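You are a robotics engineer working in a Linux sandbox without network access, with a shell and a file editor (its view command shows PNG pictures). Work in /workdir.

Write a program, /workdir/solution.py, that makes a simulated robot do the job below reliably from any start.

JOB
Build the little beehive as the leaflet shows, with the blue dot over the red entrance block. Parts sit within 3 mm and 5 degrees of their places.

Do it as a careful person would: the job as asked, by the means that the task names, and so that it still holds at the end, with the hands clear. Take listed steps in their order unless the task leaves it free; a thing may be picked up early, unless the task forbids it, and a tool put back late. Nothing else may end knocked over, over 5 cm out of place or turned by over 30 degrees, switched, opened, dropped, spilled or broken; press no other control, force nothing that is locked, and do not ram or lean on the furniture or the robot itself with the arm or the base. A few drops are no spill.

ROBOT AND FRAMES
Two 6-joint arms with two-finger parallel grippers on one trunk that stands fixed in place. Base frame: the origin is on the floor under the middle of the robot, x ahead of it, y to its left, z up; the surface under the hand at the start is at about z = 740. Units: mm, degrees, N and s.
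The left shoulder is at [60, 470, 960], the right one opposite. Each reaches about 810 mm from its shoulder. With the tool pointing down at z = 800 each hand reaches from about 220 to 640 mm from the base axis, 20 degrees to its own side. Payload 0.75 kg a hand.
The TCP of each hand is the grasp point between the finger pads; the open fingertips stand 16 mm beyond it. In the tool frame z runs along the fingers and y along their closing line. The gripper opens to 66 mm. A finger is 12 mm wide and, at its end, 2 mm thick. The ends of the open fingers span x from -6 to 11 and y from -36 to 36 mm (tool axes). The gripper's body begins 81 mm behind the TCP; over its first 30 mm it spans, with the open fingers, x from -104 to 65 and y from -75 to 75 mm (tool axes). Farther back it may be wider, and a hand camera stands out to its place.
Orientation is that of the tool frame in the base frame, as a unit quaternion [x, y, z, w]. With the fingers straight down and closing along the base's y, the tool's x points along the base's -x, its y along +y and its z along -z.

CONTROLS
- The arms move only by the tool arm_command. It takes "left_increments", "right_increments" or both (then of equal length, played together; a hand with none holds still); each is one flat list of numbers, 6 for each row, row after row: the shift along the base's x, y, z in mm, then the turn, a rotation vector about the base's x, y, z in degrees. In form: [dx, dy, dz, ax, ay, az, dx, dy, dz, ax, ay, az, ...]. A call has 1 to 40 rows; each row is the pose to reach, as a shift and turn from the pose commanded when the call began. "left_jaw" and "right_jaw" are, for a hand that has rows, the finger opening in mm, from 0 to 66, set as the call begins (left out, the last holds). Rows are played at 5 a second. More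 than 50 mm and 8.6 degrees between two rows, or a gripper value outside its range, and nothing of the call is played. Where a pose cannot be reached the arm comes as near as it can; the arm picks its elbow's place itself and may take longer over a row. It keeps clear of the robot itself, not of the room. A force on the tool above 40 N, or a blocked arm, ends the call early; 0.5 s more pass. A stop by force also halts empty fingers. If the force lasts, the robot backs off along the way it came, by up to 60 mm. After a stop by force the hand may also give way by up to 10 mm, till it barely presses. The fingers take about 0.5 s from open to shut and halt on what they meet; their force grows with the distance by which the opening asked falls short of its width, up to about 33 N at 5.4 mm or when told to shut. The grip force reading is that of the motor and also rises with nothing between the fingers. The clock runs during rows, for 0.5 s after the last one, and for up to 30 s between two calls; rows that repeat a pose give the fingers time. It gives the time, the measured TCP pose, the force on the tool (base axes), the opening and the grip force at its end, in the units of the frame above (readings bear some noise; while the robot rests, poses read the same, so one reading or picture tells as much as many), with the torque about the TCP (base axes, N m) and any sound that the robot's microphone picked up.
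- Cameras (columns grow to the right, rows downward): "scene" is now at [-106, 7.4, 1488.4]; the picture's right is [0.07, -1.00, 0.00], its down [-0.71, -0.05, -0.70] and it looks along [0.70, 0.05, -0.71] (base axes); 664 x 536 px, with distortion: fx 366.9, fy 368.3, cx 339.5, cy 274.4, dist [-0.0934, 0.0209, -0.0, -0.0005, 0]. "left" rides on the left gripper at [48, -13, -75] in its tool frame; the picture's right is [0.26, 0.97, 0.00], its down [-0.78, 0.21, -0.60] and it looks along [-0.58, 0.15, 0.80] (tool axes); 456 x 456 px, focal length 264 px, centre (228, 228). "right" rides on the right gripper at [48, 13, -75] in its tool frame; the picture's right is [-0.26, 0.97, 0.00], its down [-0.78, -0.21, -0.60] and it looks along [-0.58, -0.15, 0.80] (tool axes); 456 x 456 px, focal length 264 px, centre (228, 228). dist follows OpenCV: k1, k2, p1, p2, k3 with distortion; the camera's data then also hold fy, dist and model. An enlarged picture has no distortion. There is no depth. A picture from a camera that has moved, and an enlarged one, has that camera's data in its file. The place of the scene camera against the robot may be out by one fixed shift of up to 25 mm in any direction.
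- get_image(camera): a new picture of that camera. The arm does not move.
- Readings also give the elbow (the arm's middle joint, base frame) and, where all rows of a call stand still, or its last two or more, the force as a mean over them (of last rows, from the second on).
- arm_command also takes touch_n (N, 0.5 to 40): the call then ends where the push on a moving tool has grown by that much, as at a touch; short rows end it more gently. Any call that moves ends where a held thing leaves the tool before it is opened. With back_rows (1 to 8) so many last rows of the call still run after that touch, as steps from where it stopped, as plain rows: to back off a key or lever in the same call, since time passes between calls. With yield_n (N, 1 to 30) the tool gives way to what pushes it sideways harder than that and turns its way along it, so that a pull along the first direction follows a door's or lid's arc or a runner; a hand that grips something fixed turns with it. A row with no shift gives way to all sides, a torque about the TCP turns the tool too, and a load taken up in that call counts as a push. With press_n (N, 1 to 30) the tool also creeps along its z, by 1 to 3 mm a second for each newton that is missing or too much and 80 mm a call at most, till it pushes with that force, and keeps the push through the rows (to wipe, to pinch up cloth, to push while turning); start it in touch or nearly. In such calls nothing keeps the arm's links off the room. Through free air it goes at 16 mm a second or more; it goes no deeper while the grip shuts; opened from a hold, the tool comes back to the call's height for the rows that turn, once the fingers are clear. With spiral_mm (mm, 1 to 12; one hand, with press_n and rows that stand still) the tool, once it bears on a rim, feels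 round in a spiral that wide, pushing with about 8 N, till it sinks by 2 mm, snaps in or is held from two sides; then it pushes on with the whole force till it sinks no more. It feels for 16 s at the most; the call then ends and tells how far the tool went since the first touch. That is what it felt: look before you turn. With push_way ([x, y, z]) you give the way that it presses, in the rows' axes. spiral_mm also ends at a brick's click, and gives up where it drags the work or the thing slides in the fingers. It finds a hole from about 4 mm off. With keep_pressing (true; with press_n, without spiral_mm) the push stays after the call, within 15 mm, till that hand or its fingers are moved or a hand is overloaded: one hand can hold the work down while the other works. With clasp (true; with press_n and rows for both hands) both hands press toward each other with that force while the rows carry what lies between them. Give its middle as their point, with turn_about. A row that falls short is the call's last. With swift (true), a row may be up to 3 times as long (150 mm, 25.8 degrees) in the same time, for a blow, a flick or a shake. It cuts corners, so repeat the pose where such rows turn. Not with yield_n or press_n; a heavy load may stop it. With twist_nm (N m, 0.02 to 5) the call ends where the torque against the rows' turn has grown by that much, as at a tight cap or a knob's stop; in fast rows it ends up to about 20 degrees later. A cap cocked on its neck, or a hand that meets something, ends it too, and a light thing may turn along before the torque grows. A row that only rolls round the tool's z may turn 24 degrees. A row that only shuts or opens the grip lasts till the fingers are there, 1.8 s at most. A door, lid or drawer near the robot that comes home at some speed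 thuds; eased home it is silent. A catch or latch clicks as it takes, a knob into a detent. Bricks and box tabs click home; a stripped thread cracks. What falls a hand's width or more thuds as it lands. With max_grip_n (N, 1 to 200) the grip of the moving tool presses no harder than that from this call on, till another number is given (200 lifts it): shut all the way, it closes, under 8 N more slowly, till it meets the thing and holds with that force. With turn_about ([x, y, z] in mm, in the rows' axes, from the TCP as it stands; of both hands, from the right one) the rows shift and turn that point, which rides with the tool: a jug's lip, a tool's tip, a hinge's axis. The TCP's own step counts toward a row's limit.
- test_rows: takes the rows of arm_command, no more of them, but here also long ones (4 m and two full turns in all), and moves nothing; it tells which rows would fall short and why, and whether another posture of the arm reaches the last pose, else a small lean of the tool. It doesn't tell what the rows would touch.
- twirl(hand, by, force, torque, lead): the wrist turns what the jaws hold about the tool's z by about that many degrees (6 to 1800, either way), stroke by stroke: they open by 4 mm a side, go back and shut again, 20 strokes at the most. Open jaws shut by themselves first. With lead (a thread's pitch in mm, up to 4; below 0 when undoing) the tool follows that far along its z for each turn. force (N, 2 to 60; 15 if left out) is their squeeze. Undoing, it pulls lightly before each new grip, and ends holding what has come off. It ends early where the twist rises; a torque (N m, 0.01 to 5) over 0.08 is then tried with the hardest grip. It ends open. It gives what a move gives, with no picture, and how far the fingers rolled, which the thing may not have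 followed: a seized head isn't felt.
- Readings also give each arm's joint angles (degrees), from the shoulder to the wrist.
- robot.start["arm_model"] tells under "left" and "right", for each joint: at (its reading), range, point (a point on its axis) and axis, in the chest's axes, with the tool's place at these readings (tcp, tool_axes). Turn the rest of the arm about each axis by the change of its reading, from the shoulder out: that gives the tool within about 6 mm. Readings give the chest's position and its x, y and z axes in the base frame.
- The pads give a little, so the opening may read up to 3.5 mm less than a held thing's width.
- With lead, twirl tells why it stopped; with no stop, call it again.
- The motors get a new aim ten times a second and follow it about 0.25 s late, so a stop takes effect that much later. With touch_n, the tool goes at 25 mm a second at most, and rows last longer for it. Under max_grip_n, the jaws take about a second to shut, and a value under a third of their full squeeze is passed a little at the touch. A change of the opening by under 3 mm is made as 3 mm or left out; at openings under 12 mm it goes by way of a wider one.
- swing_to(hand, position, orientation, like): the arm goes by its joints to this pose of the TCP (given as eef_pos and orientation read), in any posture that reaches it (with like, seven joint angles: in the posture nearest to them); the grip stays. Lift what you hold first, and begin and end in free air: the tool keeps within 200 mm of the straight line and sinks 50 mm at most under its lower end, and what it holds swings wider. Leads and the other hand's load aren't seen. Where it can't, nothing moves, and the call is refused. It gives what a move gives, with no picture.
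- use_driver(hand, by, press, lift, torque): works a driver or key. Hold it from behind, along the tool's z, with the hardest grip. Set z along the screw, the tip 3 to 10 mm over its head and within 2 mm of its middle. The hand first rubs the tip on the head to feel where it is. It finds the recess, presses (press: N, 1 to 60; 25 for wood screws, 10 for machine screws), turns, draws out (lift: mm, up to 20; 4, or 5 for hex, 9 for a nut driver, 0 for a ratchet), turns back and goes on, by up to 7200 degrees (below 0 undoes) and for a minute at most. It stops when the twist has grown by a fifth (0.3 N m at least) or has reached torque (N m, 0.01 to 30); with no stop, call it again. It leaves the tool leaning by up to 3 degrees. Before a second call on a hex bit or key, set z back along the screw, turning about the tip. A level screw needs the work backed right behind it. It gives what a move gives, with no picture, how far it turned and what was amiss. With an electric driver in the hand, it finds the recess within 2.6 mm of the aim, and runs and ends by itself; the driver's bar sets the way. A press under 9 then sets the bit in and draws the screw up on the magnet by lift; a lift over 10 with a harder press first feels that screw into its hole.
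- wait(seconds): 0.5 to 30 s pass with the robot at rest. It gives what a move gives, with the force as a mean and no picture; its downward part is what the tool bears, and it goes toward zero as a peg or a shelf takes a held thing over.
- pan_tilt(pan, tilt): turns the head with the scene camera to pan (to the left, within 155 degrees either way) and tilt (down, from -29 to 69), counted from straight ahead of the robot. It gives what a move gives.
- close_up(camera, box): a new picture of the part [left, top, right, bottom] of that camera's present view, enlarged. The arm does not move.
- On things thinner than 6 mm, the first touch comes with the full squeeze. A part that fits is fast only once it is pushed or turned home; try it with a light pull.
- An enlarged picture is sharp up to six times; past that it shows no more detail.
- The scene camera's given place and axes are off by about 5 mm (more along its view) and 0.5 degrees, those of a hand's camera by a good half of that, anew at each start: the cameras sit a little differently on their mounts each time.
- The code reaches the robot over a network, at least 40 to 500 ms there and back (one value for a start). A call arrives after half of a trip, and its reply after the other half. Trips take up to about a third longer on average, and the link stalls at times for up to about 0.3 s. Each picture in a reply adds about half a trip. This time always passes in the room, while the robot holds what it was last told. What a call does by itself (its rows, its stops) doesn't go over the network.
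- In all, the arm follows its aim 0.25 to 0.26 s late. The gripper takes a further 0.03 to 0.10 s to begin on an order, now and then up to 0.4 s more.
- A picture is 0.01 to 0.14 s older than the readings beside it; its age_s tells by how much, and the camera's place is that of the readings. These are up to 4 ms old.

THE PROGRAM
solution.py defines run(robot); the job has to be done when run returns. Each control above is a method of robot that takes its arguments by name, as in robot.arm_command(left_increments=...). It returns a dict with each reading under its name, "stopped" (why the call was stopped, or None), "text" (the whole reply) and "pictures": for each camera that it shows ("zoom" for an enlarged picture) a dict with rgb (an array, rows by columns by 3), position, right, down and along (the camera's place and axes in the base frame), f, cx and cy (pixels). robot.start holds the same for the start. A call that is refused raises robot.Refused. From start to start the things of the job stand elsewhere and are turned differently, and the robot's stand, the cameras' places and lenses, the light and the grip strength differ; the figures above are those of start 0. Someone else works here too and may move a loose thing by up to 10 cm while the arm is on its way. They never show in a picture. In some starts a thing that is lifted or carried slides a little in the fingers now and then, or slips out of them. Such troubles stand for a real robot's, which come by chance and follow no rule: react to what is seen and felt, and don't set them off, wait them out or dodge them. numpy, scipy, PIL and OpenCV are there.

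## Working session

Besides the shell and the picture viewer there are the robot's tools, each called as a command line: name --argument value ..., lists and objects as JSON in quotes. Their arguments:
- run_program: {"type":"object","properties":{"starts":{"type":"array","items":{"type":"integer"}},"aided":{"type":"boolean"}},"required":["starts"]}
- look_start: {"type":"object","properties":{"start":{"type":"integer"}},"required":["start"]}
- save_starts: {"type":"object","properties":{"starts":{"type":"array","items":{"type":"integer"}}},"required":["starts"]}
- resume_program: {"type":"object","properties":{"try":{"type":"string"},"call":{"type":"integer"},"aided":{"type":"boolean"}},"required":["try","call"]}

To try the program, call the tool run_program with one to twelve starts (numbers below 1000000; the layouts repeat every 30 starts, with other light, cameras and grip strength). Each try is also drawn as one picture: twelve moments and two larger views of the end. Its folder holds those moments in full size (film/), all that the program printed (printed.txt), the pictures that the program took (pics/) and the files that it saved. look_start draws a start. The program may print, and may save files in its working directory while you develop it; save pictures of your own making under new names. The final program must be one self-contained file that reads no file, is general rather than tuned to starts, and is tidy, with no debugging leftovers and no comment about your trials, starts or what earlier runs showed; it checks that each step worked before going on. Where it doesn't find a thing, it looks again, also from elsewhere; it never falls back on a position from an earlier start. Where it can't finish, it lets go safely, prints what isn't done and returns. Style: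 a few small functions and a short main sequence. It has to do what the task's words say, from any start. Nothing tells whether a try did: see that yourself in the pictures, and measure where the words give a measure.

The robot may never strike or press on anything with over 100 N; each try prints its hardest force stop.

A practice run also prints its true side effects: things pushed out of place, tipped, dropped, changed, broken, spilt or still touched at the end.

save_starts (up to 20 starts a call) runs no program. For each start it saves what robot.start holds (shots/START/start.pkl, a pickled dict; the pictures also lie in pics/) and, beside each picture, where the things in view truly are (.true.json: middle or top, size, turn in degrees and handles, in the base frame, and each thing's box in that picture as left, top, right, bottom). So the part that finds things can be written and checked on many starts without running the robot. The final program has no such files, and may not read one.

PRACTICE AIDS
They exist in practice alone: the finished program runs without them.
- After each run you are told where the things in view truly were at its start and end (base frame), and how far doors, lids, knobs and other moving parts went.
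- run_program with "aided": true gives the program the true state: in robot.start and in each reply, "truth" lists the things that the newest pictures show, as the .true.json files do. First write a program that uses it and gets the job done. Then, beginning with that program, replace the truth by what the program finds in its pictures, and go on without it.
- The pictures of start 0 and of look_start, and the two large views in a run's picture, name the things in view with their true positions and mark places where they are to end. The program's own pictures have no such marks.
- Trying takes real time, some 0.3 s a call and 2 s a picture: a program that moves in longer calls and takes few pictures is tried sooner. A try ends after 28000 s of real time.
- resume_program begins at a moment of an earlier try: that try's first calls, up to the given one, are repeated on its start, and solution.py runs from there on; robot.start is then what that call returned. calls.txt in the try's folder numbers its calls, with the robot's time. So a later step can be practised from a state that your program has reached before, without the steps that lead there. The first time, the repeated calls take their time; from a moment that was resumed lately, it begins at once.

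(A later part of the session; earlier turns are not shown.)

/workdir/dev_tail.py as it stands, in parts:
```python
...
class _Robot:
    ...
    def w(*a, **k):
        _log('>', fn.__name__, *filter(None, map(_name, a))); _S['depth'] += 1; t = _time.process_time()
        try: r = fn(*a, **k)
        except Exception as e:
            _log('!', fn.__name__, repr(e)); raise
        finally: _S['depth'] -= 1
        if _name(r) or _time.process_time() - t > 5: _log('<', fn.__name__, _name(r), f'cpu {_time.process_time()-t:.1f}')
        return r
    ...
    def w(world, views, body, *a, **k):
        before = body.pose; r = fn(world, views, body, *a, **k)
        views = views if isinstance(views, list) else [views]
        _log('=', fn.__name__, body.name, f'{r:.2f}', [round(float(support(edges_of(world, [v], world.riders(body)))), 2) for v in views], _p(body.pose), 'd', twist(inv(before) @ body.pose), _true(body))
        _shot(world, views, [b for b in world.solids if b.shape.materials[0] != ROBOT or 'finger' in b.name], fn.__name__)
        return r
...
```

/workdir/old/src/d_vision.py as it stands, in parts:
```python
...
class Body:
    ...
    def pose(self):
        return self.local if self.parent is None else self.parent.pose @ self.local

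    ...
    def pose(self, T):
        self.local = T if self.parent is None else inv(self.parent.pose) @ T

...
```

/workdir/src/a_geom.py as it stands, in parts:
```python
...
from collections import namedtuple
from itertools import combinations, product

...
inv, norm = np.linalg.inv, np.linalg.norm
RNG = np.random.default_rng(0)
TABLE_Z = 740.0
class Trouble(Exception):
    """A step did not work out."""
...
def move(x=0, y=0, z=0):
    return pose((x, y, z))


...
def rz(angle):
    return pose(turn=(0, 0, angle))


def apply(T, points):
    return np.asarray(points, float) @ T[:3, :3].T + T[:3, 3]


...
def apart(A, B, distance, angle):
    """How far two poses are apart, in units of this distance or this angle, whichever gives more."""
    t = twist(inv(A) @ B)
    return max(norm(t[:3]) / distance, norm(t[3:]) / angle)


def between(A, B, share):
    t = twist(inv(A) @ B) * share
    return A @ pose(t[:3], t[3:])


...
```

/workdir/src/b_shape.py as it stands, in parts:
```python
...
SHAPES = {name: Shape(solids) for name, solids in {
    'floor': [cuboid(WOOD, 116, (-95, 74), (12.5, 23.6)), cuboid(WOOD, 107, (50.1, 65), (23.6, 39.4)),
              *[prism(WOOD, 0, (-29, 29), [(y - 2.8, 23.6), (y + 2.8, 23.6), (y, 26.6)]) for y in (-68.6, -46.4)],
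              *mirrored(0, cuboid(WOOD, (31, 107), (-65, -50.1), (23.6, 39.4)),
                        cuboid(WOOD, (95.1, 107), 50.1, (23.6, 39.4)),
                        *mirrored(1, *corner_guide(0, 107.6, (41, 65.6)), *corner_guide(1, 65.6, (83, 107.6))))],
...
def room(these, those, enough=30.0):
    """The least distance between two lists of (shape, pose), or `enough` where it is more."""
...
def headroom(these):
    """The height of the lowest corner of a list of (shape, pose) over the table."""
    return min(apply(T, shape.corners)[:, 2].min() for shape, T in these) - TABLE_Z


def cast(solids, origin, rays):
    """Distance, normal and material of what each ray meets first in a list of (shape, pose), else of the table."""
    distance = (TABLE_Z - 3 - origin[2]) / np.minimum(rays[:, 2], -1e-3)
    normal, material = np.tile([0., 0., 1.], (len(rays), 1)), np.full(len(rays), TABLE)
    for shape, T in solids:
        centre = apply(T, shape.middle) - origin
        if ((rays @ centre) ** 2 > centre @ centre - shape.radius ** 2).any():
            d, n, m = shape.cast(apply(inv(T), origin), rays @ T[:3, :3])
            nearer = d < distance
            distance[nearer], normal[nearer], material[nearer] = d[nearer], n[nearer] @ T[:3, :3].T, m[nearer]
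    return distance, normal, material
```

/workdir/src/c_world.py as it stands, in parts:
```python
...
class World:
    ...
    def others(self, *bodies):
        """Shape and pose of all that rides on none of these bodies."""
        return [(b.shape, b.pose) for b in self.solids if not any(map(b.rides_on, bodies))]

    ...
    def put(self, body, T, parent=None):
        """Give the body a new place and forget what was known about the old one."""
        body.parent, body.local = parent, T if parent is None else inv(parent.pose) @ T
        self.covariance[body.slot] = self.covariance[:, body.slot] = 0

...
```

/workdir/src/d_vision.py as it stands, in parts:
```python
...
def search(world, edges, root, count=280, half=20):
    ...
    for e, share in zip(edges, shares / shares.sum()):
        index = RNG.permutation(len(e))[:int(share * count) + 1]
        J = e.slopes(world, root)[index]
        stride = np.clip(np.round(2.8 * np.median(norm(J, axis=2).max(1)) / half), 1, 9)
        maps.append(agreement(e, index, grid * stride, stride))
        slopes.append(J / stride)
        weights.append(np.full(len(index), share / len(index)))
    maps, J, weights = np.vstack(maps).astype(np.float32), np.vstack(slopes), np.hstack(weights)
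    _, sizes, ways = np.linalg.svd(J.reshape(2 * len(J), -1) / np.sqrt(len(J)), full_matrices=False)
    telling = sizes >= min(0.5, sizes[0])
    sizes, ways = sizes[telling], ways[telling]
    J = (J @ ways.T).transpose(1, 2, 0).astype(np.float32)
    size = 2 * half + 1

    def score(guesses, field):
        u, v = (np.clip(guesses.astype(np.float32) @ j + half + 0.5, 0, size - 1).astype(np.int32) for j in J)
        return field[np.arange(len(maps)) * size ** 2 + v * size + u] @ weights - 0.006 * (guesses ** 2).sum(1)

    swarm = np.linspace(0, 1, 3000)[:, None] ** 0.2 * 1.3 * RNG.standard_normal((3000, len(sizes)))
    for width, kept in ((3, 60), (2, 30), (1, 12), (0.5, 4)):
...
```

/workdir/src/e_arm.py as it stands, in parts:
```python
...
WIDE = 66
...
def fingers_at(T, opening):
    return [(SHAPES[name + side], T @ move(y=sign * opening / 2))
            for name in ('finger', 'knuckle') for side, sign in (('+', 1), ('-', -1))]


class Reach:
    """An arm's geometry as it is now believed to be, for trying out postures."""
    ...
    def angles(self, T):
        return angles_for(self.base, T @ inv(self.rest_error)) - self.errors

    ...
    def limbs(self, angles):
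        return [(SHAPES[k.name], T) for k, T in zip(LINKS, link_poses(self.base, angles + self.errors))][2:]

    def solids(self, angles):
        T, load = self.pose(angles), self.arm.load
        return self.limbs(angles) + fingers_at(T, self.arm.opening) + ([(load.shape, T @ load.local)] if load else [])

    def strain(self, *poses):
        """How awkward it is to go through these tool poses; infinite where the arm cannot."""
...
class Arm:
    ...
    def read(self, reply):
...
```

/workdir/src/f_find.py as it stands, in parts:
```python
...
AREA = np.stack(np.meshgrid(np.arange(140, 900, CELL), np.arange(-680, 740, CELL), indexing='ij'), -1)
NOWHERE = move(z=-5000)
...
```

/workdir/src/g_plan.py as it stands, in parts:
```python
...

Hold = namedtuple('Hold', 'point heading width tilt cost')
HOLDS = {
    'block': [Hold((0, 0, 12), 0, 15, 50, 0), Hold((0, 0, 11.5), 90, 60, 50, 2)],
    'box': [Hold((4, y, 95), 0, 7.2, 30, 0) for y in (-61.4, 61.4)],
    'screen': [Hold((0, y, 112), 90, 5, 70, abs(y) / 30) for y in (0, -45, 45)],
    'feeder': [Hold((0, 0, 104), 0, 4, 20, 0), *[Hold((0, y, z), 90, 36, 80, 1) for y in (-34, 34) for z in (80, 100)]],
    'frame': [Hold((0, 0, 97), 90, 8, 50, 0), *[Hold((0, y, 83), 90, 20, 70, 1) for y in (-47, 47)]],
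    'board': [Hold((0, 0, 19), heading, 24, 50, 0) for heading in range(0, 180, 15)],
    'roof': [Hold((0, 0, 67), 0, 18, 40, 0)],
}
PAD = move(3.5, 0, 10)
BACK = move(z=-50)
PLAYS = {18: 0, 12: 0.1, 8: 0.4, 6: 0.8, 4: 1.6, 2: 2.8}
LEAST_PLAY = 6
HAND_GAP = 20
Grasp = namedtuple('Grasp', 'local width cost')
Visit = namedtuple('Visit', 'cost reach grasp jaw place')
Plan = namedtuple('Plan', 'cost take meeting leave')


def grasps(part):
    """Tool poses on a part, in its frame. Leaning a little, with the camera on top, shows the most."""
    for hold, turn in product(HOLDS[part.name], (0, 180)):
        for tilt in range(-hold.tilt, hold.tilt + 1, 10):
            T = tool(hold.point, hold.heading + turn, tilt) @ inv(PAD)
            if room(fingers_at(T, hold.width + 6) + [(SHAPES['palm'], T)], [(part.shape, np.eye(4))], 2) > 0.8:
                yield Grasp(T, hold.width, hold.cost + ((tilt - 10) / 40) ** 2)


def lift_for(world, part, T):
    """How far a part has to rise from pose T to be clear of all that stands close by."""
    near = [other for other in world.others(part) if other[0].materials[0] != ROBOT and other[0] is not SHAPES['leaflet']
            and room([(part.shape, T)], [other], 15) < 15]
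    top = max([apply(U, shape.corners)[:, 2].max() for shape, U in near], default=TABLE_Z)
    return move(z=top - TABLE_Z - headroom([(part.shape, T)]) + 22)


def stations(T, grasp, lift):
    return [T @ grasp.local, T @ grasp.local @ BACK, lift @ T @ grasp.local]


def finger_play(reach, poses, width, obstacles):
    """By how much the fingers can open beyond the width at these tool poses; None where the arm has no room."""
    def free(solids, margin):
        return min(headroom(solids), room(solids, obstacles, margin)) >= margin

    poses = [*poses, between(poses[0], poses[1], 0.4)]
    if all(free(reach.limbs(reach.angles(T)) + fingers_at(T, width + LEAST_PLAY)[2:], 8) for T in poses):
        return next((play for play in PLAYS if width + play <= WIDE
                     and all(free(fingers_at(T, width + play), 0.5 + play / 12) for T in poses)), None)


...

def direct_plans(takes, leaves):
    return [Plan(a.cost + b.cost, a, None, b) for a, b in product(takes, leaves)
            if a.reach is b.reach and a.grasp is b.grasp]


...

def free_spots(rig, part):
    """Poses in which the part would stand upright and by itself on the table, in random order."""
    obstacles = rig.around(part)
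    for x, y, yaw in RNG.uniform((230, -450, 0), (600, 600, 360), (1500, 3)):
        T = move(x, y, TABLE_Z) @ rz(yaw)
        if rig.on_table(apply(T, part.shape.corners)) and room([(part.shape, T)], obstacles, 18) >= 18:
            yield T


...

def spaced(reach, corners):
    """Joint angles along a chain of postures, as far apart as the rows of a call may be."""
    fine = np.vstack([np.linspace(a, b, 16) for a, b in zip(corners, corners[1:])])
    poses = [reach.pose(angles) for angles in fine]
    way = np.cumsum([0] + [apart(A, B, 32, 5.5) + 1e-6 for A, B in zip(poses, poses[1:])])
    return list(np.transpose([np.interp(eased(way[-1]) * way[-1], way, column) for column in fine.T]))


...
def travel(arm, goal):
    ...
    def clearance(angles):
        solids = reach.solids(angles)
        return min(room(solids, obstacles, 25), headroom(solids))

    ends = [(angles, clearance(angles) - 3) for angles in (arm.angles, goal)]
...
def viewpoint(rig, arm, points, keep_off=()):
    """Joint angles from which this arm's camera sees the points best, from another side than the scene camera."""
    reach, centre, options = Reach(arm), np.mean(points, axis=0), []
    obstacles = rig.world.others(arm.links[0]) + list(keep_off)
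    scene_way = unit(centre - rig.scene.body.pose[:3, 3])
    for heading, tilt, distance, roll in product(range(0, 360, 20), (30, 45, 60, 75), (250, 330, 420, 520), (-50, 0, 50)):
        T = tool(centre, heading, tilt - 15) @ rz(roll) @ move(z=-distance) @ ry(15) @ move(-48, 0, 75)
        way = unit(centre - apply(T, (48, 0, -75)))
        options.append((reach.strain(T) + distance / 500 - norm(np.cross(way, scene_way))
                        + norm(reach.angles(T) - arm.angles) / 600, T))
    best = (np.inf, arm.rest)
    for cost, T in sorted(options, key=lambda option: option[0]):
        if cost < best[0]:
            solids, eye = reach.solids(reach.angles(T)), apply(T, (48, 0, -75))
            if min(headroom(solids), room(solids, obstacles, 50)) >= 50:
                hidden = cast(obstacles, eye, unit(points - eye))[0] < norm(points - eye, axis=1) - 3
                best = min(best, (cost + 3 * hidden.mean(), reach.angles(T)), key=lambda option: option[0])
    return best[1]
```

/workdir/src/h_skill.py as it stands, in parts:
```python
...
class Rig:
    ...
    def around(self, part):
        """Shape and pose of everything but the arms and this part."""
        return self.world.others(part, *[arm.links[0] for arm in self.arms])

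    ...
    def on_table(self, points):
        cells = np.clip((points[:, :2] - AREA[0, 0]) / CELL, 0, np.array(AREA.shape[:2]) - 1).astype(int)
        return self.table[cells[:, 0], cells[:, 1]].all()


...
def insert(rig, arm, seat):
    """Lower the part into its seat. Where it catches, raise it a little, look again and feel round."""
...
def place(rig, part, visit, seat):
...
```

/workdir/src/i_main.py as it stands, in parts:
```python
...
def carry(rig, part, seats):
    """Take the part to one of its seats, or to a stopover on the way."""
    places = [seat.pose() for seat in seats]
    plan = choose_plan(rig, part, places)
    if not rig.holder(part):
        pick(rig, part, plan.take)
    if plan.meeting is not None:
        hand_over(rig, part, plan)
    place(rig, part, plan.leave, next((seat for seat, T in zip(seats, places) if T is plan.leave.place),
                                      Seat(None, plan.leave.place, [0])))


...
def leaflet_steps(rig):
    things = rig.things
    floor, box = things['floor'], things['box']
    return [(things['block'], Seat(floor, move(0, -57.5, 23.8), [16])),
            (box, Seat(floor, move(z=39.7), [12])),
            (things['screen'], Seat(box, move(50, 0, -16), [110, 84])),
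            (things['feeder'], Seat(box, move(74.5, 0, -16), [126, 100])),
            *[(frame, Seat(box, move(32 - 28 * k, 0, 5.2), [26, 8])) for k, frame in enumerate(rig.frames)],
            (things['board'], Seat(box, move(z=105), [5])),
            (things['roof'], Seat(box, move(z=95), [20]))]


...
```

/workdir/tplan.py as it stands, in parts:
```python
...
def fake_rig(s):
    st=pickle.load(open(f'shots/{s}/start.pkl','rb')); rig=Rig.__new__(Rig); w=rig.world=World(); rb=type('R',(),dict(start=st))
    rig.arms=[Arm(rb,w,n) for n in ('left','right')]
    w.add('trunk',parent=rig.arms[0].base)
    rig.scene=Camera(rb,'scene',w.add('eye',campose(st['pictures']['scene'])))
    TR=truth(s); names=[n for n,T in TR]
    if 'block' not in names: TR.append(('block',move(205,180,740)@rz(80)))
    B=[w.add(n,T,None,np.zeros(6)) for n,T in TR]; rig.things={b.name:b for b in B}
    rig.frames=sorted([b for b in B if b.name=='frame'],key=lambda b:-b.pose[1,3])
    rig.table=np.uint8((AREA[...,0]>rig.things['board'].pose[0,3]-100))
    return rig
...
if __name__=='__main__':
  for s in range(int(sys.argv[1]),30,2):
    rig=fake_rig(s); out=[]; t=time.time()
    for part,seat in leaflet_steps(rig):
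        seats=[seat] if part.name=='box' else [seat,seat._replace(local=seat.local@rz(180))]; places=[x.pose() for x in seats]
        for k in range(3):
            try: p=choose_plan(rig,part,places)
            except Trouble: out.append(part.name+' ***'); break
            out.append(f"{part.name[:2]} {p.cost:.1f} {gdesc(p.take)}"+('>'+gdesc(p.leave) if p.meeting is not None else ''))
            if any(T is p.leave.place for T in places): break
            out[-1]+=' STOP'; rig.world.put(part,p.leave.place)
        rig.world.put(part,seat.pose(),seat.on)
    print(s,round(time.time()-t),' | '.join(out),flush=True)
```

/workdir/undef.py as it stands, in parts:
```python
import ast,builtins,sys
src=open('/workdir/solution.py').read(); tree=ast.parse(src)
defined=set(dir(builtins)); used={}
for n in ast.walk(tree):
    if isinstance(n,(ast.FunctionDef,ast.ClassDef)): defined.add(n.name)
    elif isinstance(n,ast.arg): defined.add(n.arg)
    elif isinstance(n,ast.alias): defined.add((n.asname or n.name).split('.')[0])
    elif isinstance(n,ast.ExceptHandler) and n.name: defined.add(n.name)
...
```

View /workdir/runs/011_start2/film.png

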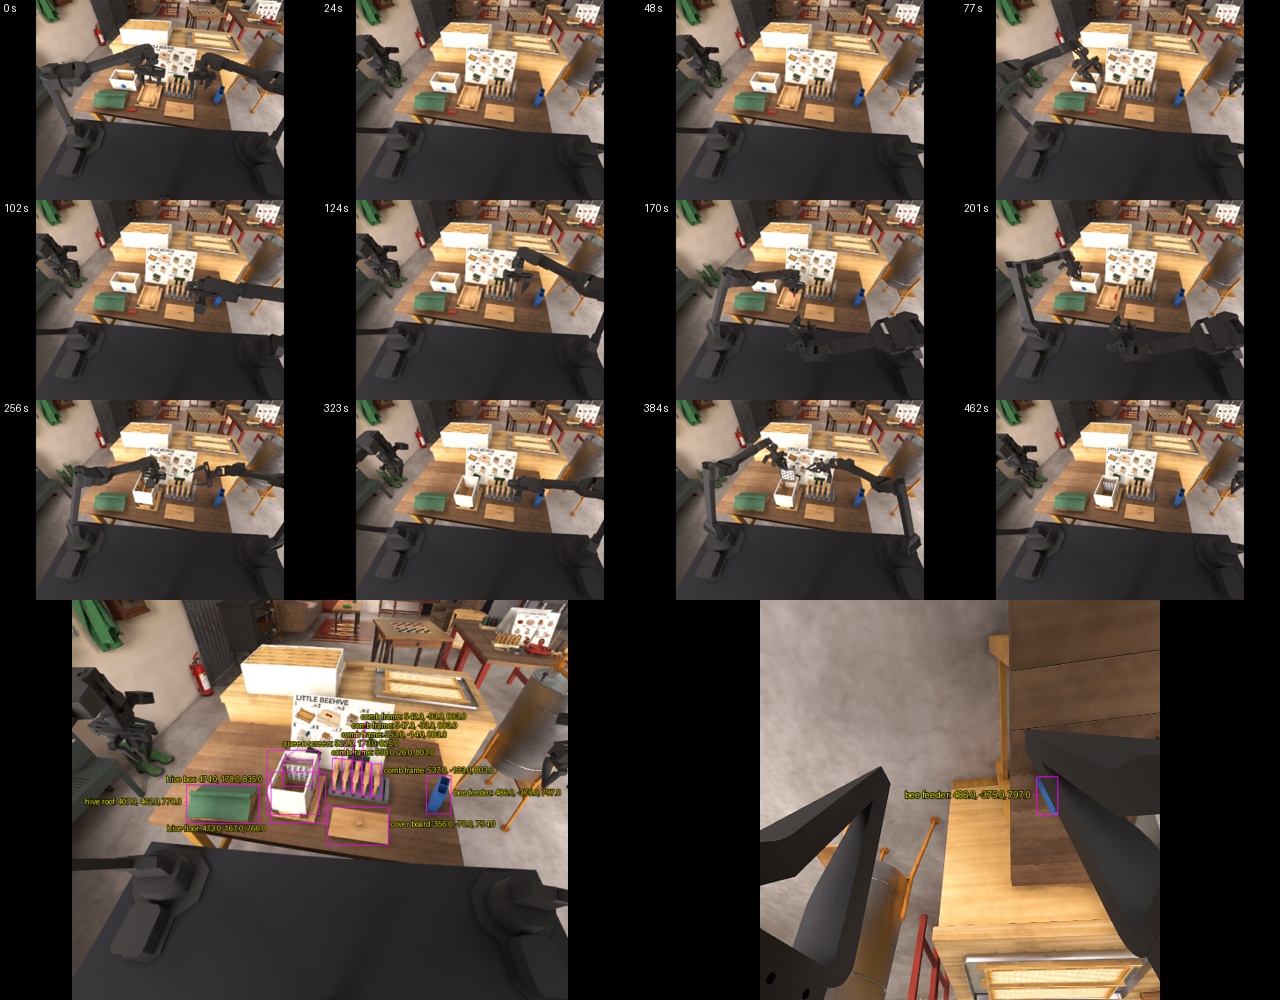

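```bash
cd /workdir
python - <<'EOF'
import re
p='/workdir/src/d_vision.py'; s=open(p).read()
s=s.replace("""    _, sizes, ways = np.linalg.svd(J.reshape(2 * len(J), -1) / np.sqrt(len(J)), full_matrices=False)
    telling = sizes >= min(0.5, sizes[0])
    sizes, ways = sizes[telling], ways[telling]
""","""    squares, ways = np.linalg.eigh(np.einsum('npi,npj->ij', J, J, optimize=True) / len(J))
    telling = squares >= min(0.25, squares[-1])
    sizes, ways = np.sqrt(squares[telling]), ways.T[telling]
""")
open(p,'w').write(s)
EOF
cat > why.py <<'EOF'
import sys; A=sys.argv[1:]; __name__='x'; exec(open('/workdir/tplan.py').read())
NAME={id(v):k for k,v in SHAPES.items()}
def worst(solids,obs):
    r=[(room([a],[b]),NAME[id(a[0])],NAME[id(b[0])]) for a in solids for b in obs]+[(headroom([a]),NAME[id(a[0])],'table') for a in solids]
    m=min(r); return f'{m[0]:.1f} {m[1]}/{m[2]}'
rig=fake_rig(int(A[0]))
for k,(part,seat) in enumerate(leaflet_steps(rig)):
    if k==int(A[1]):
        obs=rig.around(part)
        for nm,T in (('take',part.pose),('leave',seat.pose())):
            if nm not in A[2:]: continue
            for arm in rig.arms:
                r=Reach(arm)
                for g in grasps(part):
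                    P=stations(T,g,lift_for(rig.world,part,T)); c=r.strain(*P)
                    if r.strain(P[0])<np.inf:
                        print(nm,arm.name[0],g.width,apply(g.local@PAD,(0,0,0)).round(),f'tilt {np.degrees(np.arcsin(g.local[2,0])):.0f} strain {c:.1f}',[round(float(r.strain(p)),1) for p in P],r.angles(P[0]).round(),'|',
                          worst([s for U in P for s in r.limbs(r.angles(U))+fingers_at(U,g.width+6)[2:]],obs),'|',worst([s for U in P for s in fingers_at(U,g.width+6)[:2]],obs))
        break
    rig.world.put(part,seat.pose(),seat.on)
EOF
python why.py 0 0 take; echo; python why.py 14 0 take; echo;  python why.py 14 0 leave | grep ' 15 '; echo; python why.py 1 8 leave | grep ' 8 '
```

```text
take l 15 [ 0.  0. 12.] tilt -50 strain 1.7 [1.7, 1.2, 1.5] [-25.  57.  70. -74.  25.  95.] | -7.4 palm/floor | 0.7 finger-/floor
take l 15 [ 0.  0. 12.] tilt -40 strain 1.4 [1.4, 0.9, 1.1] [-26.  58.  62. -41.  30.  61.] | -10.9 palm/floor | 4.3 finger+/table
take l 15 [ 0.  0. 12.] tilt -30 strain 1.8 [1.8, 0.6, 1.4] [-28.  62.  50. -21.  43.  41.] | -0.0 palm/floor | 4.4 finger+/table
take l 15 [ 0.  0. 12.] tilt 30 strain 1.6 [1.5, 0.5, 1.1] [ -28.   61.   53.  -22.   42. -138.] | -3.5 palm/box | 4.3 finger+/table
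take l 15 [ 0.  0. 12.] tilt 40 strain 1.4 [1.4, 0.9, 1.1] [ -26.   58.   64.  -43.   29. -117.] | -18.8 palm/box | 3.4 finger+/floor
take l 15 [ 0.  0. 12.] tilt 50 strain 1.7 [1.7, 1.2, 1.5] [-25.  57.  71. -77.  25. -83.] | -21.2 palm/box | -1.3 finger+/floor

take l 15 [ 0.  0. 12.] tilt -20 strain 0.7 [0.7, 0.5, 0.5] [-29.  42.  88.   2.  30.  -4.] | -11.3 palm/box | 4.7 finger+/table
take l 15 [ 0.  0. 12.] tilt -10 strain 0.2 [0.2, 0.1, 0.2] [-29.  47.  76.   1.  47.  -3.] | -10.3 palm/box | 5.2 finger+/table
take l 15 [ 0.  0. 12.] tilt 0 strain 0.5 [0.4, 0.3, 0.4] [-29.  53.  62.   0.  65.  -2.] | -7.0 palm/box | 6.0 finger+/table
take l 15 [ 0.  0. 12.] tilt 10 strain 3.3 [2.5, 3.1, 2.0] [-29.  63.  42.  -0.  84.  -2.] | -6.2 palm/box | 5.2 finger+/table
take l 60 [ 0.  0. 12.] tilt -50 strain 2.7 [2.5, 2.2, 1.6] [-13.  65.  54. -49.  82. 121.] | -13.6 palm/box | -5.9 finger-/box
take l 60 [ 0.  0. 12.] tilt -40 strain 1.2 [1.1, 0.9, 0.8] [-15.  60.  58. -41.  76. 117.] | -14.2 palm/box | -6.0 finger-/box
take l 60 [ 0.  0. 12.] tilt -30 strain 0.7 [0.6, 0.5, 0.5] [-18.  57.  61. -32.  70. 112.] | -11.2 palm/box | -5.8 finger-/box
take l 60 [ 0.  0. 12.] tilt -20 strain 0.5 [0.5, 0.3, 0.4] [-22.  54.  63. -22.  66. 105.] | -8.9 palm/box | -5.9 finger-/box
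take l 60 [ 0.  0. 12.] tilt -10 strain 0.4 [0.4, 0.3, 0.3] [-26.  53.  64. -11.  64.  96.] | -10.3 palm/box | 2.4 finger-/box
take l 60 [ 0.  0. 12.] tilt 0 strain 0.4 [0.4, 0.3, 0.3] [-30.  53.  64.   0.  64.  87.] | -5.9 palm/box | 5.5 finger+/table
take l 60 [ 0.  0. 11.] tilt 10 strain 0.5 [0.4, 0.3, 0.4] [-33.  54.  62.  11.  65.  79.] | 3.9 palm/box | 4.7 finger+/table
take l 60 [ 0.  0. 12.] tilt 20 strain 0.6 [0.6, 0.5, 0.5] [-37.  56.  60.  21.  69.  72.] | 0.3 knuckle-/floor | 4.2 finger+/table
take l 60 [ 0.  0. 12.] tilt 30 strain 1.1 [1.0, 0.8, 0.7] [-40.  59.  57.  30.  74.  66.] | -0.1 knuckle-/floor | 3.8 finger+/table
take l 60 [ 0.  0. 12.] tilt 40 strain 2.2 [2.0, 1.8, 1.4] [-43.  64.  52.  39.  80.  61.] | -5.9 palm/floor | 1.1 finger-/floor
take l 60 [ 0.  0. 12.] tilt -40 strain 1.9 [1.7, 1.5, 1.2] [ -43.   63.   53.   39.   80. -118.] | -0.1 knuckle+/floor | 3.3 finger+/floor
take l 60 [ 0.  0. 12.] tilt -30 strain 1.0 [0.9, 0.7, 0.7] [ -40.   58.   57.   31.   74. -114.] | -0.1 knuckle+/floor | 3.9 finger+/table
take l 60 [ 0.  0. 12.] tilt -20 strain 0.6 [0.6, 0.4, 0.4] [ -36.   55.   61.   21.   69. -108.] | 3.9 knuckle+/floor | 4.2 finger+/table
take l 60 [ 0.  0. 12.] tilt -10 strain 0.4 [0.4, 0.3, 0.4] [ -33.   53.   63.   11.   65. -100.] | 7.9 knuckle+/floor | 4.7 finger+/table
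take l 60 [ 0.  0. 12.] tilt 0 strain 0.4 [0.4, 0.3, 0.3] [-29.  53.  64.  -0.  64. -92.] | -0.5 palm/box | 5.5 finger+/table
take l 60 [ 0.  0. 11.] tilt 10 strain 0.4 [0.4, 0.3, 0.3] [-25.  53.  64. -11.  64. -83.] | -13.1 palm/box | 2.6 finger+/box
take l 60 [ 0.  0. 12.] tilt 20 strain 0.5 [0.5, 0.4, 0.4] [-21.  55.  63. -22.  66. -75.] | -14.7 palm/box | -6.0 finger+/box
take l 60 [ 0.  0. 12.] tilt 30 strain 0.7 [0.7, 0.5, 0.5] [-18.  57.  60. -32.  71. -68.] | -13.5 palm/box | -6.0 finger+/box
take l 60 [ 0.  0. 12.] tilt 40 strain 1.4 [1.3, 1.0, 0.9] [-15.  61.  57. -40.  76. -63.] | -14.9 palm/box | -5.8 finger+/box

leave l 15 [ 0.  0. 12.] tilt -50 strain inf [2.9, inf, 2.1] [ -64.   64.   51.   25.  109. -150.] | -7.8 palm/floor | 1.2 finger+/floor
leave l 15 [ 0.  0. 12.] tilt -40 strain 1.8 [0.8, 1.7, 0.7] [ -62.   56.   62.   20.   97. -151.] | 4.2 palm/floor | 1.2 finger+/floor
leave l 15 [ 0.  0. 12.] tilt -30 strain 0.4 [0.3, 0.4, 0.3] [ -61.   48.   73.   16.   85. -151.] | 17.3 palm/floor | 1.2 finger+/floor
leave l 15 [ 0.  0. 12.] tilt -20 strain 0.2 [0.1, 0.2, 0.1] [ -58.   42.   82.   12.   73. -149.] | 30.0 cuff/board | 1.5 finger+/floor
leave l 15 [ 0.  0. 12.] tilt -10 strain 0.1 [0.1, 0.1, 0.1] [ -56.   37.   91.    7.   61. -145.] | 30.0 cuff/board | 1.8 finger+/floor
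leave l 15 [ 0.  0. 12.] tilt 0 strain 0.1 [0.1, 0.1, 0.1] [ -53.   32.   98.   -0.   49. -138.] | 30.0 cuff/board | 2.3 finger+/floor
leave l 15 [ 0.  0. 12.] tilt 10 strain 0.3 [0.3, 0.2, 0.2] [ -49.   29.  105.  -11.   39. -126.] | 30.0 cuff/board | 1.8 finger+/floor
leave l 15 [ 0.  0. 12.] tilt 20 strain 0.7 [0.7, 0.4, 0.3] [ -46.   27.  112.  -30.   31. -106.] | 29.6 knuckle+/floor | 1.4 finger+/floor
leave l 15 [ 0.  0. 12.] tilt 30 strain 0.9 [0.9, 0.6, 0.5] [-42.  27. 117. -56.  29. -78.] | 15.9 palm/roof | 1.2 finger+/floor
leave l 15 [ 0.  0. 12.] tilt 40 strain 0.7 [0.6, 0.5, 0.5] [-38.  29. 120. -81.  33. -51.] | -3.0 palm/roof | 1.1 finger+/floor
leave l 15 [ 0.  0. 12.] tilt 50 strain 0.5 [0.4, 0.4, 0.4] [-34.  33. 123. -96.  42. -33.] | -20.7 palm/roof | 1.2 finger+/floor
leave l 15 [ 0.  0. 12.] tilt -50 strain 0.5 [0.4, 0.4, 0.4] [-35.  32. 122. -96.  42. 146.] | -7.8 palm/floor | 1.2 finger-/floor
leave l 15 [ 0.  0. 12.] tilt -40 strain 0.7 [0.6, 0.5, 0.5] [-39.  29. 120. -80.  33. 127.] | 4.2 palm/floor | 1.2 finger-/floor
leave l 15 [ 0.  0. 12.] tilt -30 strain 0.9 [0.9, 0.6, 0.5] [-43.  27. 116. -55.  29. 100.] | 17.3 palm/floor | 1.2 finger-/floor
leave l 15 [ 0.  0. 12.] tilt -20 strain 0.6 [0.6, 0.4, 0.3] [-47.  28. 111. -29.  32.  72.] | 30.0 cuff/board | 1.5 finger-/floor
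leave l 15 [ 0.  0. 12.] tilt -10 strain 0.3 [0.3, 0.2, 0.1] [-50.  30. 104. -11.  40.  53.] | 30.0 cuff/board | 1.8 finger-/floor
leave l 15 [ 0.  0. 12.] tilt 0 strain 0.1 [0.1, 0.1, 0.1] [-53.  33.  97.   0.  50.  42.] | 30.0 cuff/board | 2.3 finger-/floor
leave l 15 [ 0.  0. 12.] tilt 10 strain 0.1 [0.1, 0.1, 0.0] [-56.  38.  89.   7.  61.  35.] | 30.0 cuff/board | 1.8 finger-/floor
leave l 15 [ 0.  0. 12.] tilt 20 strain 0.1 [0.1, 0.1, 0.1] [-59.  43.  80.  12.  73.  31.] | 29.6 knuckle+/floor | 1.4 finger-/floor
leave l 15 [ 0.  0. 12.] tilt 30 strain 0.5 [0.3, 0.5, 0.2] [-61.  50.  71.  16.  85.  29.] | 20.3 knuckle+/floor | 1.2 finger-/floor
leave l 15 [ 0.  0. 12.] tilt 40 strain 2.1 [0.9, 2.1, 0.7] [-63.  57.  60.  20.  98.  29.] | 11.1 palm/floor | 1.1 finger-/floor
leave l 15 [ 0.  0. 12.] tilt 50 strain inf [3.7, inf, 2.4] [-64.  66.  48.  25. 110.  30.] | 4.7 palm/floor | 1.2 finger-/floor
leave r 15 [ 0.  0. 12.] tilt -50 strain 2.4 [2.4, 2.0, 2.0] [ 60.  50.  80.  83.  19. -99.] | -7.8 palm/floor | 1.2 finger+/floor
leave r 15 [ 0.  0. 12.] tilt -40 strain 1.5 [1.5, 1.3, 0.9] [ 61.  51.  73.  39.  24. -56.] | 4.2 palm/floor | 1.2 finger+/floor
leave r 15 [ 0.  0. 12.] tilt -30 strain 0.7 [0.7, 0.4, 0.5] [ 62.  54.  62.  18.  38. -35.] | 17.3 palm/floor | 1.2 finger+/floor
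leave r 15 [ 0.  0. 12.] tilt -20 strain 1.7 [1.6, 0.6, 1.3] [ 64.  61.  45.   9.  56. -25.] | 30.0 cuff/board | 1.5 finger+/floor
leave r 15 [ 0.  0. 12.] tilt 20 strain 1.4 [1.3, 0.6, 1.1] [ 63.  59.  49.   9.  54. 154.] | 29.6 knuckle+/floor | 1.4 finger-/floor
leave r 15 [ 0.  0. 12.] tilt 30 strain 0.7 [0.7, 0.4, 0.5] [ 62.  53.  64.  19.  36. 144.] | 20.3 knuckle+/floor | 1.2 finger-/floor
leave r 15 [ 0.  0. 12.] tilt 40 strain 1.6 [1.6, 1.4, 1.0] [ 61.  50.  74.  42.  23. 122.] | 11.1 palm/floor | 1.1 finger-/floor
leave r 15 [ 0.  0. 12.] tilt 50 strain 2.4 [2.4, 1.9, 2.0] [60. 50. 82. 86. 19. 77.] | 4.7 palm/floor | 1.2 finger-/floor

leave l 8 [ 0.  0. 97.] tilt 20 strain inf [1.9, 1.7, inf] [ -40.   56.   35.  -15.   76. -132.] | 25.4 knuckle+/box | 0.5 finger-/box
leave l 8 [ 0.  0. 97.] tilt 30 strain inf [0.6, 0.4, inf] [ -38.   48.   52.  -25.   62. -122.] | 17.5 knuckle-/box | -0.5 finger-/box
leave l 8 [ 0.  0. 97.] tilt 40 strain 0.8 [0.3, 0.2, 0.7] [ -36.   45.   63.  -39.   52. -110.] | 9.6 knuckle-/box | -1.2 finger-/box
leave l 8 [ 0.  0. 97.] tilt 50 strain 0.4 [0.3, 0.2, 0.3] [-33.  44.  70. -57.  47. -93.] | 1.9 knuckle+/box | -2.8 finger-/box
leave l 8 [ 0.  0. 97.] tilt -50 strain 0.5 [0.3, 0.2, 0.4] [-34.  44.  69. -56.  48.  85.] | 6.7 knuckle+/box | -3.0 finger+/box
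leave l 8 [ 0.  0. 97.] tilt -40 strain 1.0 [0.3, 0.2, 0.9] [-36.  45.  61. -39.  53.  69.] | 14.8 knuckle+/box | -2.1 finger+/box
leave l 8 [ 0.  0. 97.] tilt -30 strain inf [0.7, 0.5, inf] [-38.  49.  49. -25.  63.  56.] | 21.7 knuckle+/box | -1.2 finger+/box
leave l 8 [ 0.  0. 97.] tilt -20 strain inf [2.8, 2.5, inf] [-41.  58.  30. -15.  79.  47.] | 27.9 knuckle+/box | 0.2 finger+/box
leave r 8 [ 0.  0. 97.] tilt -50 strain 1.6 [0.6, 0.3, 1.5] [ 36.  52.  54.  52.  55. -81.] | 6.7 knuckle+/box | -3.0 finger-/box
leave r 8 [ 0.  0. 97.] tilt -40 strain inf [1.1, 0.6, inf] [ 38.  54.  43.  37.  62. -67.] | 14.8 knuckle+/box | -2.1 finger-/box
leave r 8 [ 0.  0. 97.] tilt 30 strain inf [3.3, 1.8, inf] [ 40.  60.  28.  25.  74. 124.] | 17.5 knuckle+/box | -0.5 finger+/box
leave r 8 [ 0.  0. 97.] tilt 40 strain inf [0.9, 0.5, inf] [ 38.  54.  46.  37.  61. 112.] | 9.6 knuckle+/box | -1.2 finger+/box
leave r 8 [ 0.  0. 97.] tilt 50 strain 1.3 [0.5, 0.3, 1.2] [36. 51. 55. 52. 55. 98.] | 1.9 knuckle+/box | -2.8 finger+/box
```

```bash
cd /workdir && python - <<'EOF'
p='/workdir/src/g_plan.py'; s=open(p).read()
a=s.index("Hold = namedtuple"); b=s.index("def grasps(part)")
s=s[:a]+'''Hold = namedtuple('Hold', 'point heading width tilt cost')
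HOLDS = {
    'block': [*[Hold((x, 0, 13), 0, 15, 50, abs(x) / 40) for x in (0, -21, 21)], Hold((0, 0, 11.5), 90, 60, 50, 2)],
    'box': [Hold((4, y, 95), 0, 7.2, 40, 0) for y in (-61.4, 61.4)],
    'screen': [Hold((0, y, 112), 90, 5, 70, abs(y) / 30) for y in (0, -45, 45)],
    'feeder': [Hold((0, 0, 104), 0, 4, 20, 0), *[Hold((0, y, 100), 90, 36, 80, 0.5 + abs(y) / 50) for y in (0, -34, 34)]],
    'frame': [Hold((0, 0, 97), 90, 8, 50, 0), Hold((0, 0, 99.5), 90, 8, 50, 1.5),
              *[Hold((0, y, 83), 90, 20, 70, 1) for y in (-47, 47)]],
    'board': [Hold((0, 0, 19), heading, 24, 50, 0) for heading in range(0, 180, 15)],
    'roof': [Hold((0, 0, 67), 0, 18, 40, 0)],
}
STANDS_ALONE = ('block', 'feeder', 'board', 'roof', 'box')
PAD = move(3.5, 0, 10)
BACK = move(z=-50)
PLAYS = {18: 0, 12: 0.1, 8: 0.4, 6: 0.8, 4: 1.6, 2: 2.8, 1: 4}
LEAST_PLAY = 6
HAND_GAP = 20
Grasp = namedtuple('Grasp', 'local width cost')
Visit = namedtuple('Visit', 'cost reach grasp jaw place')
Plan = namedtuple('Plan', 'cost take meeting leave')


'''+s[b:]
a=s.index("def finger_play"); b=s.index("def direct_plans")
s=s[:a]+'''def visit(reach, grasp, T, lift, obstacles):
    """What it takes to fetch or leave a part at pose T with this grasp; None where that cannot be done."""
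    poses = stations(T, grasp, lift)
    cost, poses = reach.strain(*poses), [*poses, between(*poses[:2], 0.4)]
    if cost == np.inf:
        return None
    limbs = [solid for U in poses for solid in reach.limbs(reach.angles(U)) + fingers_at(U, grasp.width + LEAST_PLAY)[2:]]
    cramp = 1 - leeway(limbs, obstacles, 12) / 12
    for play in PLAYS if cramp < 0.75 else ():
        fingers = [solid for U in poses for solid in fingers_at(U, grasp.width + play)]
        if grasp.width + play <= WIDE and leeway(fingers, obstacles, 2) >= 0.5 + play / 12:
            jaw = max(grasp.width + max(play, LEAST_PLAY), 12)
            return Visit(cost + grasp.cost / 2 + 6 * cramp ** 2 + PLAYS[play], reach, grasp, jaw, T)


def visits(rig, part, places, choices):
    """The possible visits to these places with these choices of (reach, grasp), the best first."""
    obstacles, lifts = rig.around(part), [lift_for(rig.world, part, T) for T in places]
    found = [visit(*choice, T, lift, obstacles) for T, lift in zip(places, lifts) for choice in choices]
    return sorted(filter(None, found), key=lambda v: v.cost)


'''+s[b:]
a=s.index("def free_spots"); b=s.index("def spaced")
s=s[:a]+'''def free_spots(rig, part, groups, count=700):
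    """Poses in which the part would stand by itself on the table, within reach of some visit of each group."""
    obstacles, points = rig.around(part), np.insert(AREA[rig.table > 0], 2, TABLE_Z + 14, axis=1)
    for group in groups:
        points = points[np.any([norm((points - r.base[:3, 3])[:, :2], axis=1) < 700 for r in {v.reach for v in group}], 0)]
    for shape, T in obstacles:
        points = points[shape.clearance(apply(inv(T), points)) > part.shape.high[:2].min() + 12]
    for x, y, _ in RNG.permutation(np.repeat(points, 8, axis=0))[:count]:
        T = move(x, y, TABLE_Z) @ rz(RNG.uniform(0, 360))
        if rig.on_table(apply(T, part.shape.corners)) and room([(part.shape, T)], obstacles, 12) >= 12:
            yield T


def handiest(some, T, count=3):
    """Reach and grasp of those visits that would also suit a part at pose T."""
    costs = np.array([v.cost + v.reach.strain(T @ v.grasp.local) for v in some])
    return [(some[k].reach, some[k].grasp) for k in costs.argsort()[:count] if costs[k] < np.inf]


def stopover_plans(rig, part, takes, leaves):
    """Plans that first set the part down on the table, from where it can be taken better."""
    for T in free_spots(rig, part, (takes, leaves)) if part.name in STANDS_ALONE else ():
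        for onward in direct_plans(visits(rig, part, [T], handiest(leaves, T)), leaves)[:1]:
            for plan in direct_plans(takes, visits(rig, part, [T], handiest(takes, T)))[:1]:
                yield plan._replace(cost=plan.cost + onward.cost + 3)


def takes_of(rig, part):
    """All ways to get the part into a hand, and all choices of (reach, grasp)."""
    reaches, holder = {arm: Reach(arm) for arm in rig.arms}, rig.holder(part)
    choices = list(product(reaches.values(), grasps(part)))
    if not holder:
        return visits(rig, part, [part.pose], choices), choices
    held = reaches[holder], Grasp(inv(part.local), holder.opening + 1, 0)
    return [Visit(0, *held, None, part.pose)], choices + [held]


def choose_plan(rig, part, places):
    """The best way to bring a part to one of these poses, or else a step nearer to that; None if there is none."""
    takes, choices = takes_of(rig, part)
    leaves = visits(rig, part, places, choices)
    plans = direct_plans(takes, leaves)
    for more, worth in ((meeting_plans, 4), (stopover_plans, 7)):
        if takes and leaves and all(plan.cost > worth for plan in plans):
            plans += islice(more(rig, part, takes, leaves), 25)
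    return min(plans, key=lambda plan: plan.cost, default=None)


def clearing_plan(rig, part, places):
    """Another part that stands in the way of this one, and a plan that sets it aside."""
    wanted = [(part.shape, T) for T in (part.pose, *places)]
    for other in (rig.things[name] for name in STANDS_ALONE):
        there, gap = other.local, room([(other.shape, other.pose)], wanted, 200)
        if other is not part and other.parent is None and gap < 200:
            other.local = NOWHERE
            helps, other.local = choose_plan(rig, part, places), there
            takes, plans = takes_of(rig, other)[0] if helps else [], []
            for T in free_spots(rig, other, [takes]) if takes else ():
                if room([(other.shape, T)], wanted, 300) > gap + 60:
                    plans += direct_plans(takes, visits(rig, other, [T], handiest(takes, T)))
            if plans:
                return other, min(plans, key=lambda plan: plan.cost + apart(there, plan.leave.place, 200, 90))
    raise Trouble(f'no hand can bring the {part.name} to its place')


'''+s[b:]
s=s.replace("""        solids = reach.solids(angles)
        return min(room(solids, obstacles, 25), headroom(solids))
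""","""        return leeway(reach.solids(angles), obstacles, 25)
""")
s=s.replace("if min(headroom(solids), room(solids, obstacles, 50)) >= 50:","if leeway(solids, obstacles, 50) >= 50:")
open(p,'w').write(s)

p='/workdir/src/b_shape.py'; s=open(p).read()
s=s.replace('''def cast(solids, origin''','''def leeway(these, those, enough):
    """Like `room`, with the table among the others."""
    return min(headroom(these), room(these, those, enough))


def cast(solids, origin''')
open(p,'w').write(s)
p='/workdir/src/a_geom.py'; s=open(p).read()
s=s.replace("combinations, product","combinations, islice, product"); open(p,'w').write(s)

p='/workdir/src/i_main.py'; s=open(p).read()
s=s.replace("""    plan = choose_plan(rig, part, places)
""","""    plan = choose_plan(rig, part, places)
    if plan is None:
        part, plan = clearing_plan(rig, part, places)
""").replace("0, 5.2), [26, 8]","0, 5.8), [26, 7]")
open(p,'w').write(s)

p='/workdir/tplan.py'; s=open(p).read()
s=s.replace("""            try: p=choose_plan(rig,part,places)
            except Trouble: out.append(part.name+' ***'); break
""","""            p=choose_plan(rig,part,places)
            if p is None:
                try: o,p=clearing_plan(rig,part,places)
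                except Trouble: out.append(part.name+' ***'); break
                out.append(f'CLEAR {o.name} {p.cost:.1f} {(p.leave.place-o.pose)[:2,3].round()}'); rig.world.put(o,p.leave.place); continue
""").replace("out[-1]+=' STOP';","out[-1]+=f' STOP{p.leave.place[:2,3].round()}';").replace("for s in range(int(sys.argv[1]),30,2):","for s in eval(sys.argv[1]):").replace("    for part,seat in leaflet_steps(rig):\n","    for n,(part,seat) in enumerate(leaflet_steps(rig)):\n").replace("for k in range(3):","for k in range(3 if len(sys.argv)<3 or n in eval(sys.argv[2]) else 0):")
s=s.replace("    B=[w.add","    if 'leaflet' not in names: TR.append(('leaflet',move(790,dict(TR)['floor'][1,3]-40,740)@rz(-90)))\n    B=[w.add")
open(p,'w').write(s)
EOF
(python tplan.py "range(0,30,2)" "[0,3,8]" > o1.txt 2>&1 & python tplan.py "range(1,30,2)" "[0,3,8]" > o2.txt 2>&1; wait); sort -n o1.txt o2.txt
```

```text
0 18 bl 5.6 l-20/15 | feeder *** | fr 5.8 r40/20>l30/8j6
1 25 bl 0.5 l0/15 | fe 5.5 r10/4 STOP[260. -44.] | fe 2.4 l-10/4 | fr 8.8 r20/20>l40/8j6
2 20 bl 1.0 l0/15 | fe 6.7 r-20/36 STOP[308. 118.] | fe 1.4 l-20/4 | fr 5.0 r40/20>l30/8j6
3 12 bl 0.2 l10/15 | feeder *** | fr 6.1 r50/20>l-20/8j6
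4 25 bl 0.5 l10/15 | fe 5.0 r30/36 STOP[242. 142.] | fe 0.7 l-10/4 | fr 5.6 r40/20>l30/8j6
5 16 bl 0.4 l0/15 | fe 6.4 r-80/36>l0/4 | fr 6.8 r50/20>l30/8j6
6 19 bl 2.3 l-30/15 | fe 5.4 r10/4 STOP[404. -14.] | fe 1.9 l10/4 | fr 6.3 r50/20>l20/8j6
7 16 bl 0.2 l10/15 | feeder *** | fr 5.9 r40/20>l30/8j6
8 18 bl 0.3 l0/15 | fe 5.9 r10/4 STOP[314.  -2.] | fe 2.7 l-20/4 | fr 12.8 r-30/20>l50/8j6
9 21 bl 0.3 l0/15 | fe 4.3 r10/4 STOP[248.  52.] | fe 0.4 l0/4 | fr 6.2 r40/20>l30/8j6
10 20 bl 0.8 l20/15 | fe 6.5 r0/4 STOP[290.  58.] | fe 0.6 l-10/4 | fr 2.5 r20/8
11 17 bl 0.8 l10/15 | fe 6.2 r-20/36 STOP[278.  76.] | fe 1.6 l-20/4 | fr 5.1 r40/20>l30/8j6
12 22 bl 1.7 l-10/15 | fe 5.9 r10/4 STOP[272.  16.] | fe 1.3 l-20/4 | fr 6.0 r50/20>l20/8j6
13 21 bl 0.6 l20/15 | fe 5.2 r-20/4 STOP[248. 142.] | fe 0.4 l10/4 | fr 5.5 r50/20>l-20/8j6
14 30 bl 8.2 l-10/60j6 STOP[464. 652.] | bl 0.2 l10/15 | fe 4.1 r10/4 STOP[242.  34.] | fe 0.6 l10/4 | fr 6.4 r50/20>l20/8j6
15 30 bl 8.6 l20/60j6 STOP[350. 700.] | bl 0.2 l10/15 | fe 5.3 l30/36 STOP[416. 598.] | fe 0.2 l10/4 | fr 6.1 r50/20>l20/8j6
16 13 bl 0.2 l10/15 | fe 2.2 r-10/4 | fr 13.2 r10/20>l50/8j6
17 29 bl 0.3 l10/15 | feeder *** | frame ***
18 28 bl 9.7 l30/60j6 STOP[410. 706.] | bl 0.2 l10/15 | fe 4.6 r10/4 STOP[224.  16.] | fe 1.1 l-20/4 | fr 5.7 r50/20>l20/8j6
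19 20 bl 3.8 l-10/15 | fe 5.6 r10/4 STOP[236.  40.] | fe 1.2 l-20/4 | fr 8.0 r50/20>l20/8j6
20 22 bl 0.8 l20/15 | fe 4.5 r-20/4 STOP[266. 124.] | fe 0.3 l10/4 | fr 5.4 r50/20>l20/8j6
21 22 bl 5.6 l20/15 | fe 4.7 r10/4 STOP[254.  76.] | fe 1.0 l10/4 | fr 5.4 r50/20>l20/8j6
22 15 bl 0.3 l10/15 | feeder *** | fr 6.4 r50/20>l20/8j6
23 18 bl 0.4 l20/15 | feeder *** | fr 5.6 r40/20>l30/8j6
24 12 bl 0.3 l10/15 | fe 6.7 r-80/36>l-10/4 | fr 9.2 r20/20>l40/8j6
25 16 bl 0.4 l10/15 | feeder *** | fr 5.7 r40/20>l30/8j6
26 16 bl 0.5 r10/15 | fe 1.9 r-10/4 | fr 6.9 r40/20>l30/8j6
27 23 bl 0.4 l10/15 | fe 4.3 r10/4 STOP[254. 100.] | fe 0.4 l0/4 | fr 6.6 r40/20>l30/8j6
28 20 bl 0.2 l10/15 | feeder *** | fr 5.7 r50/20>l20/8j6
29 16 bl 1.0 l0/15 | fe 0.5 l10/4 | fr 6.1 r50/20>l20/8j6
```

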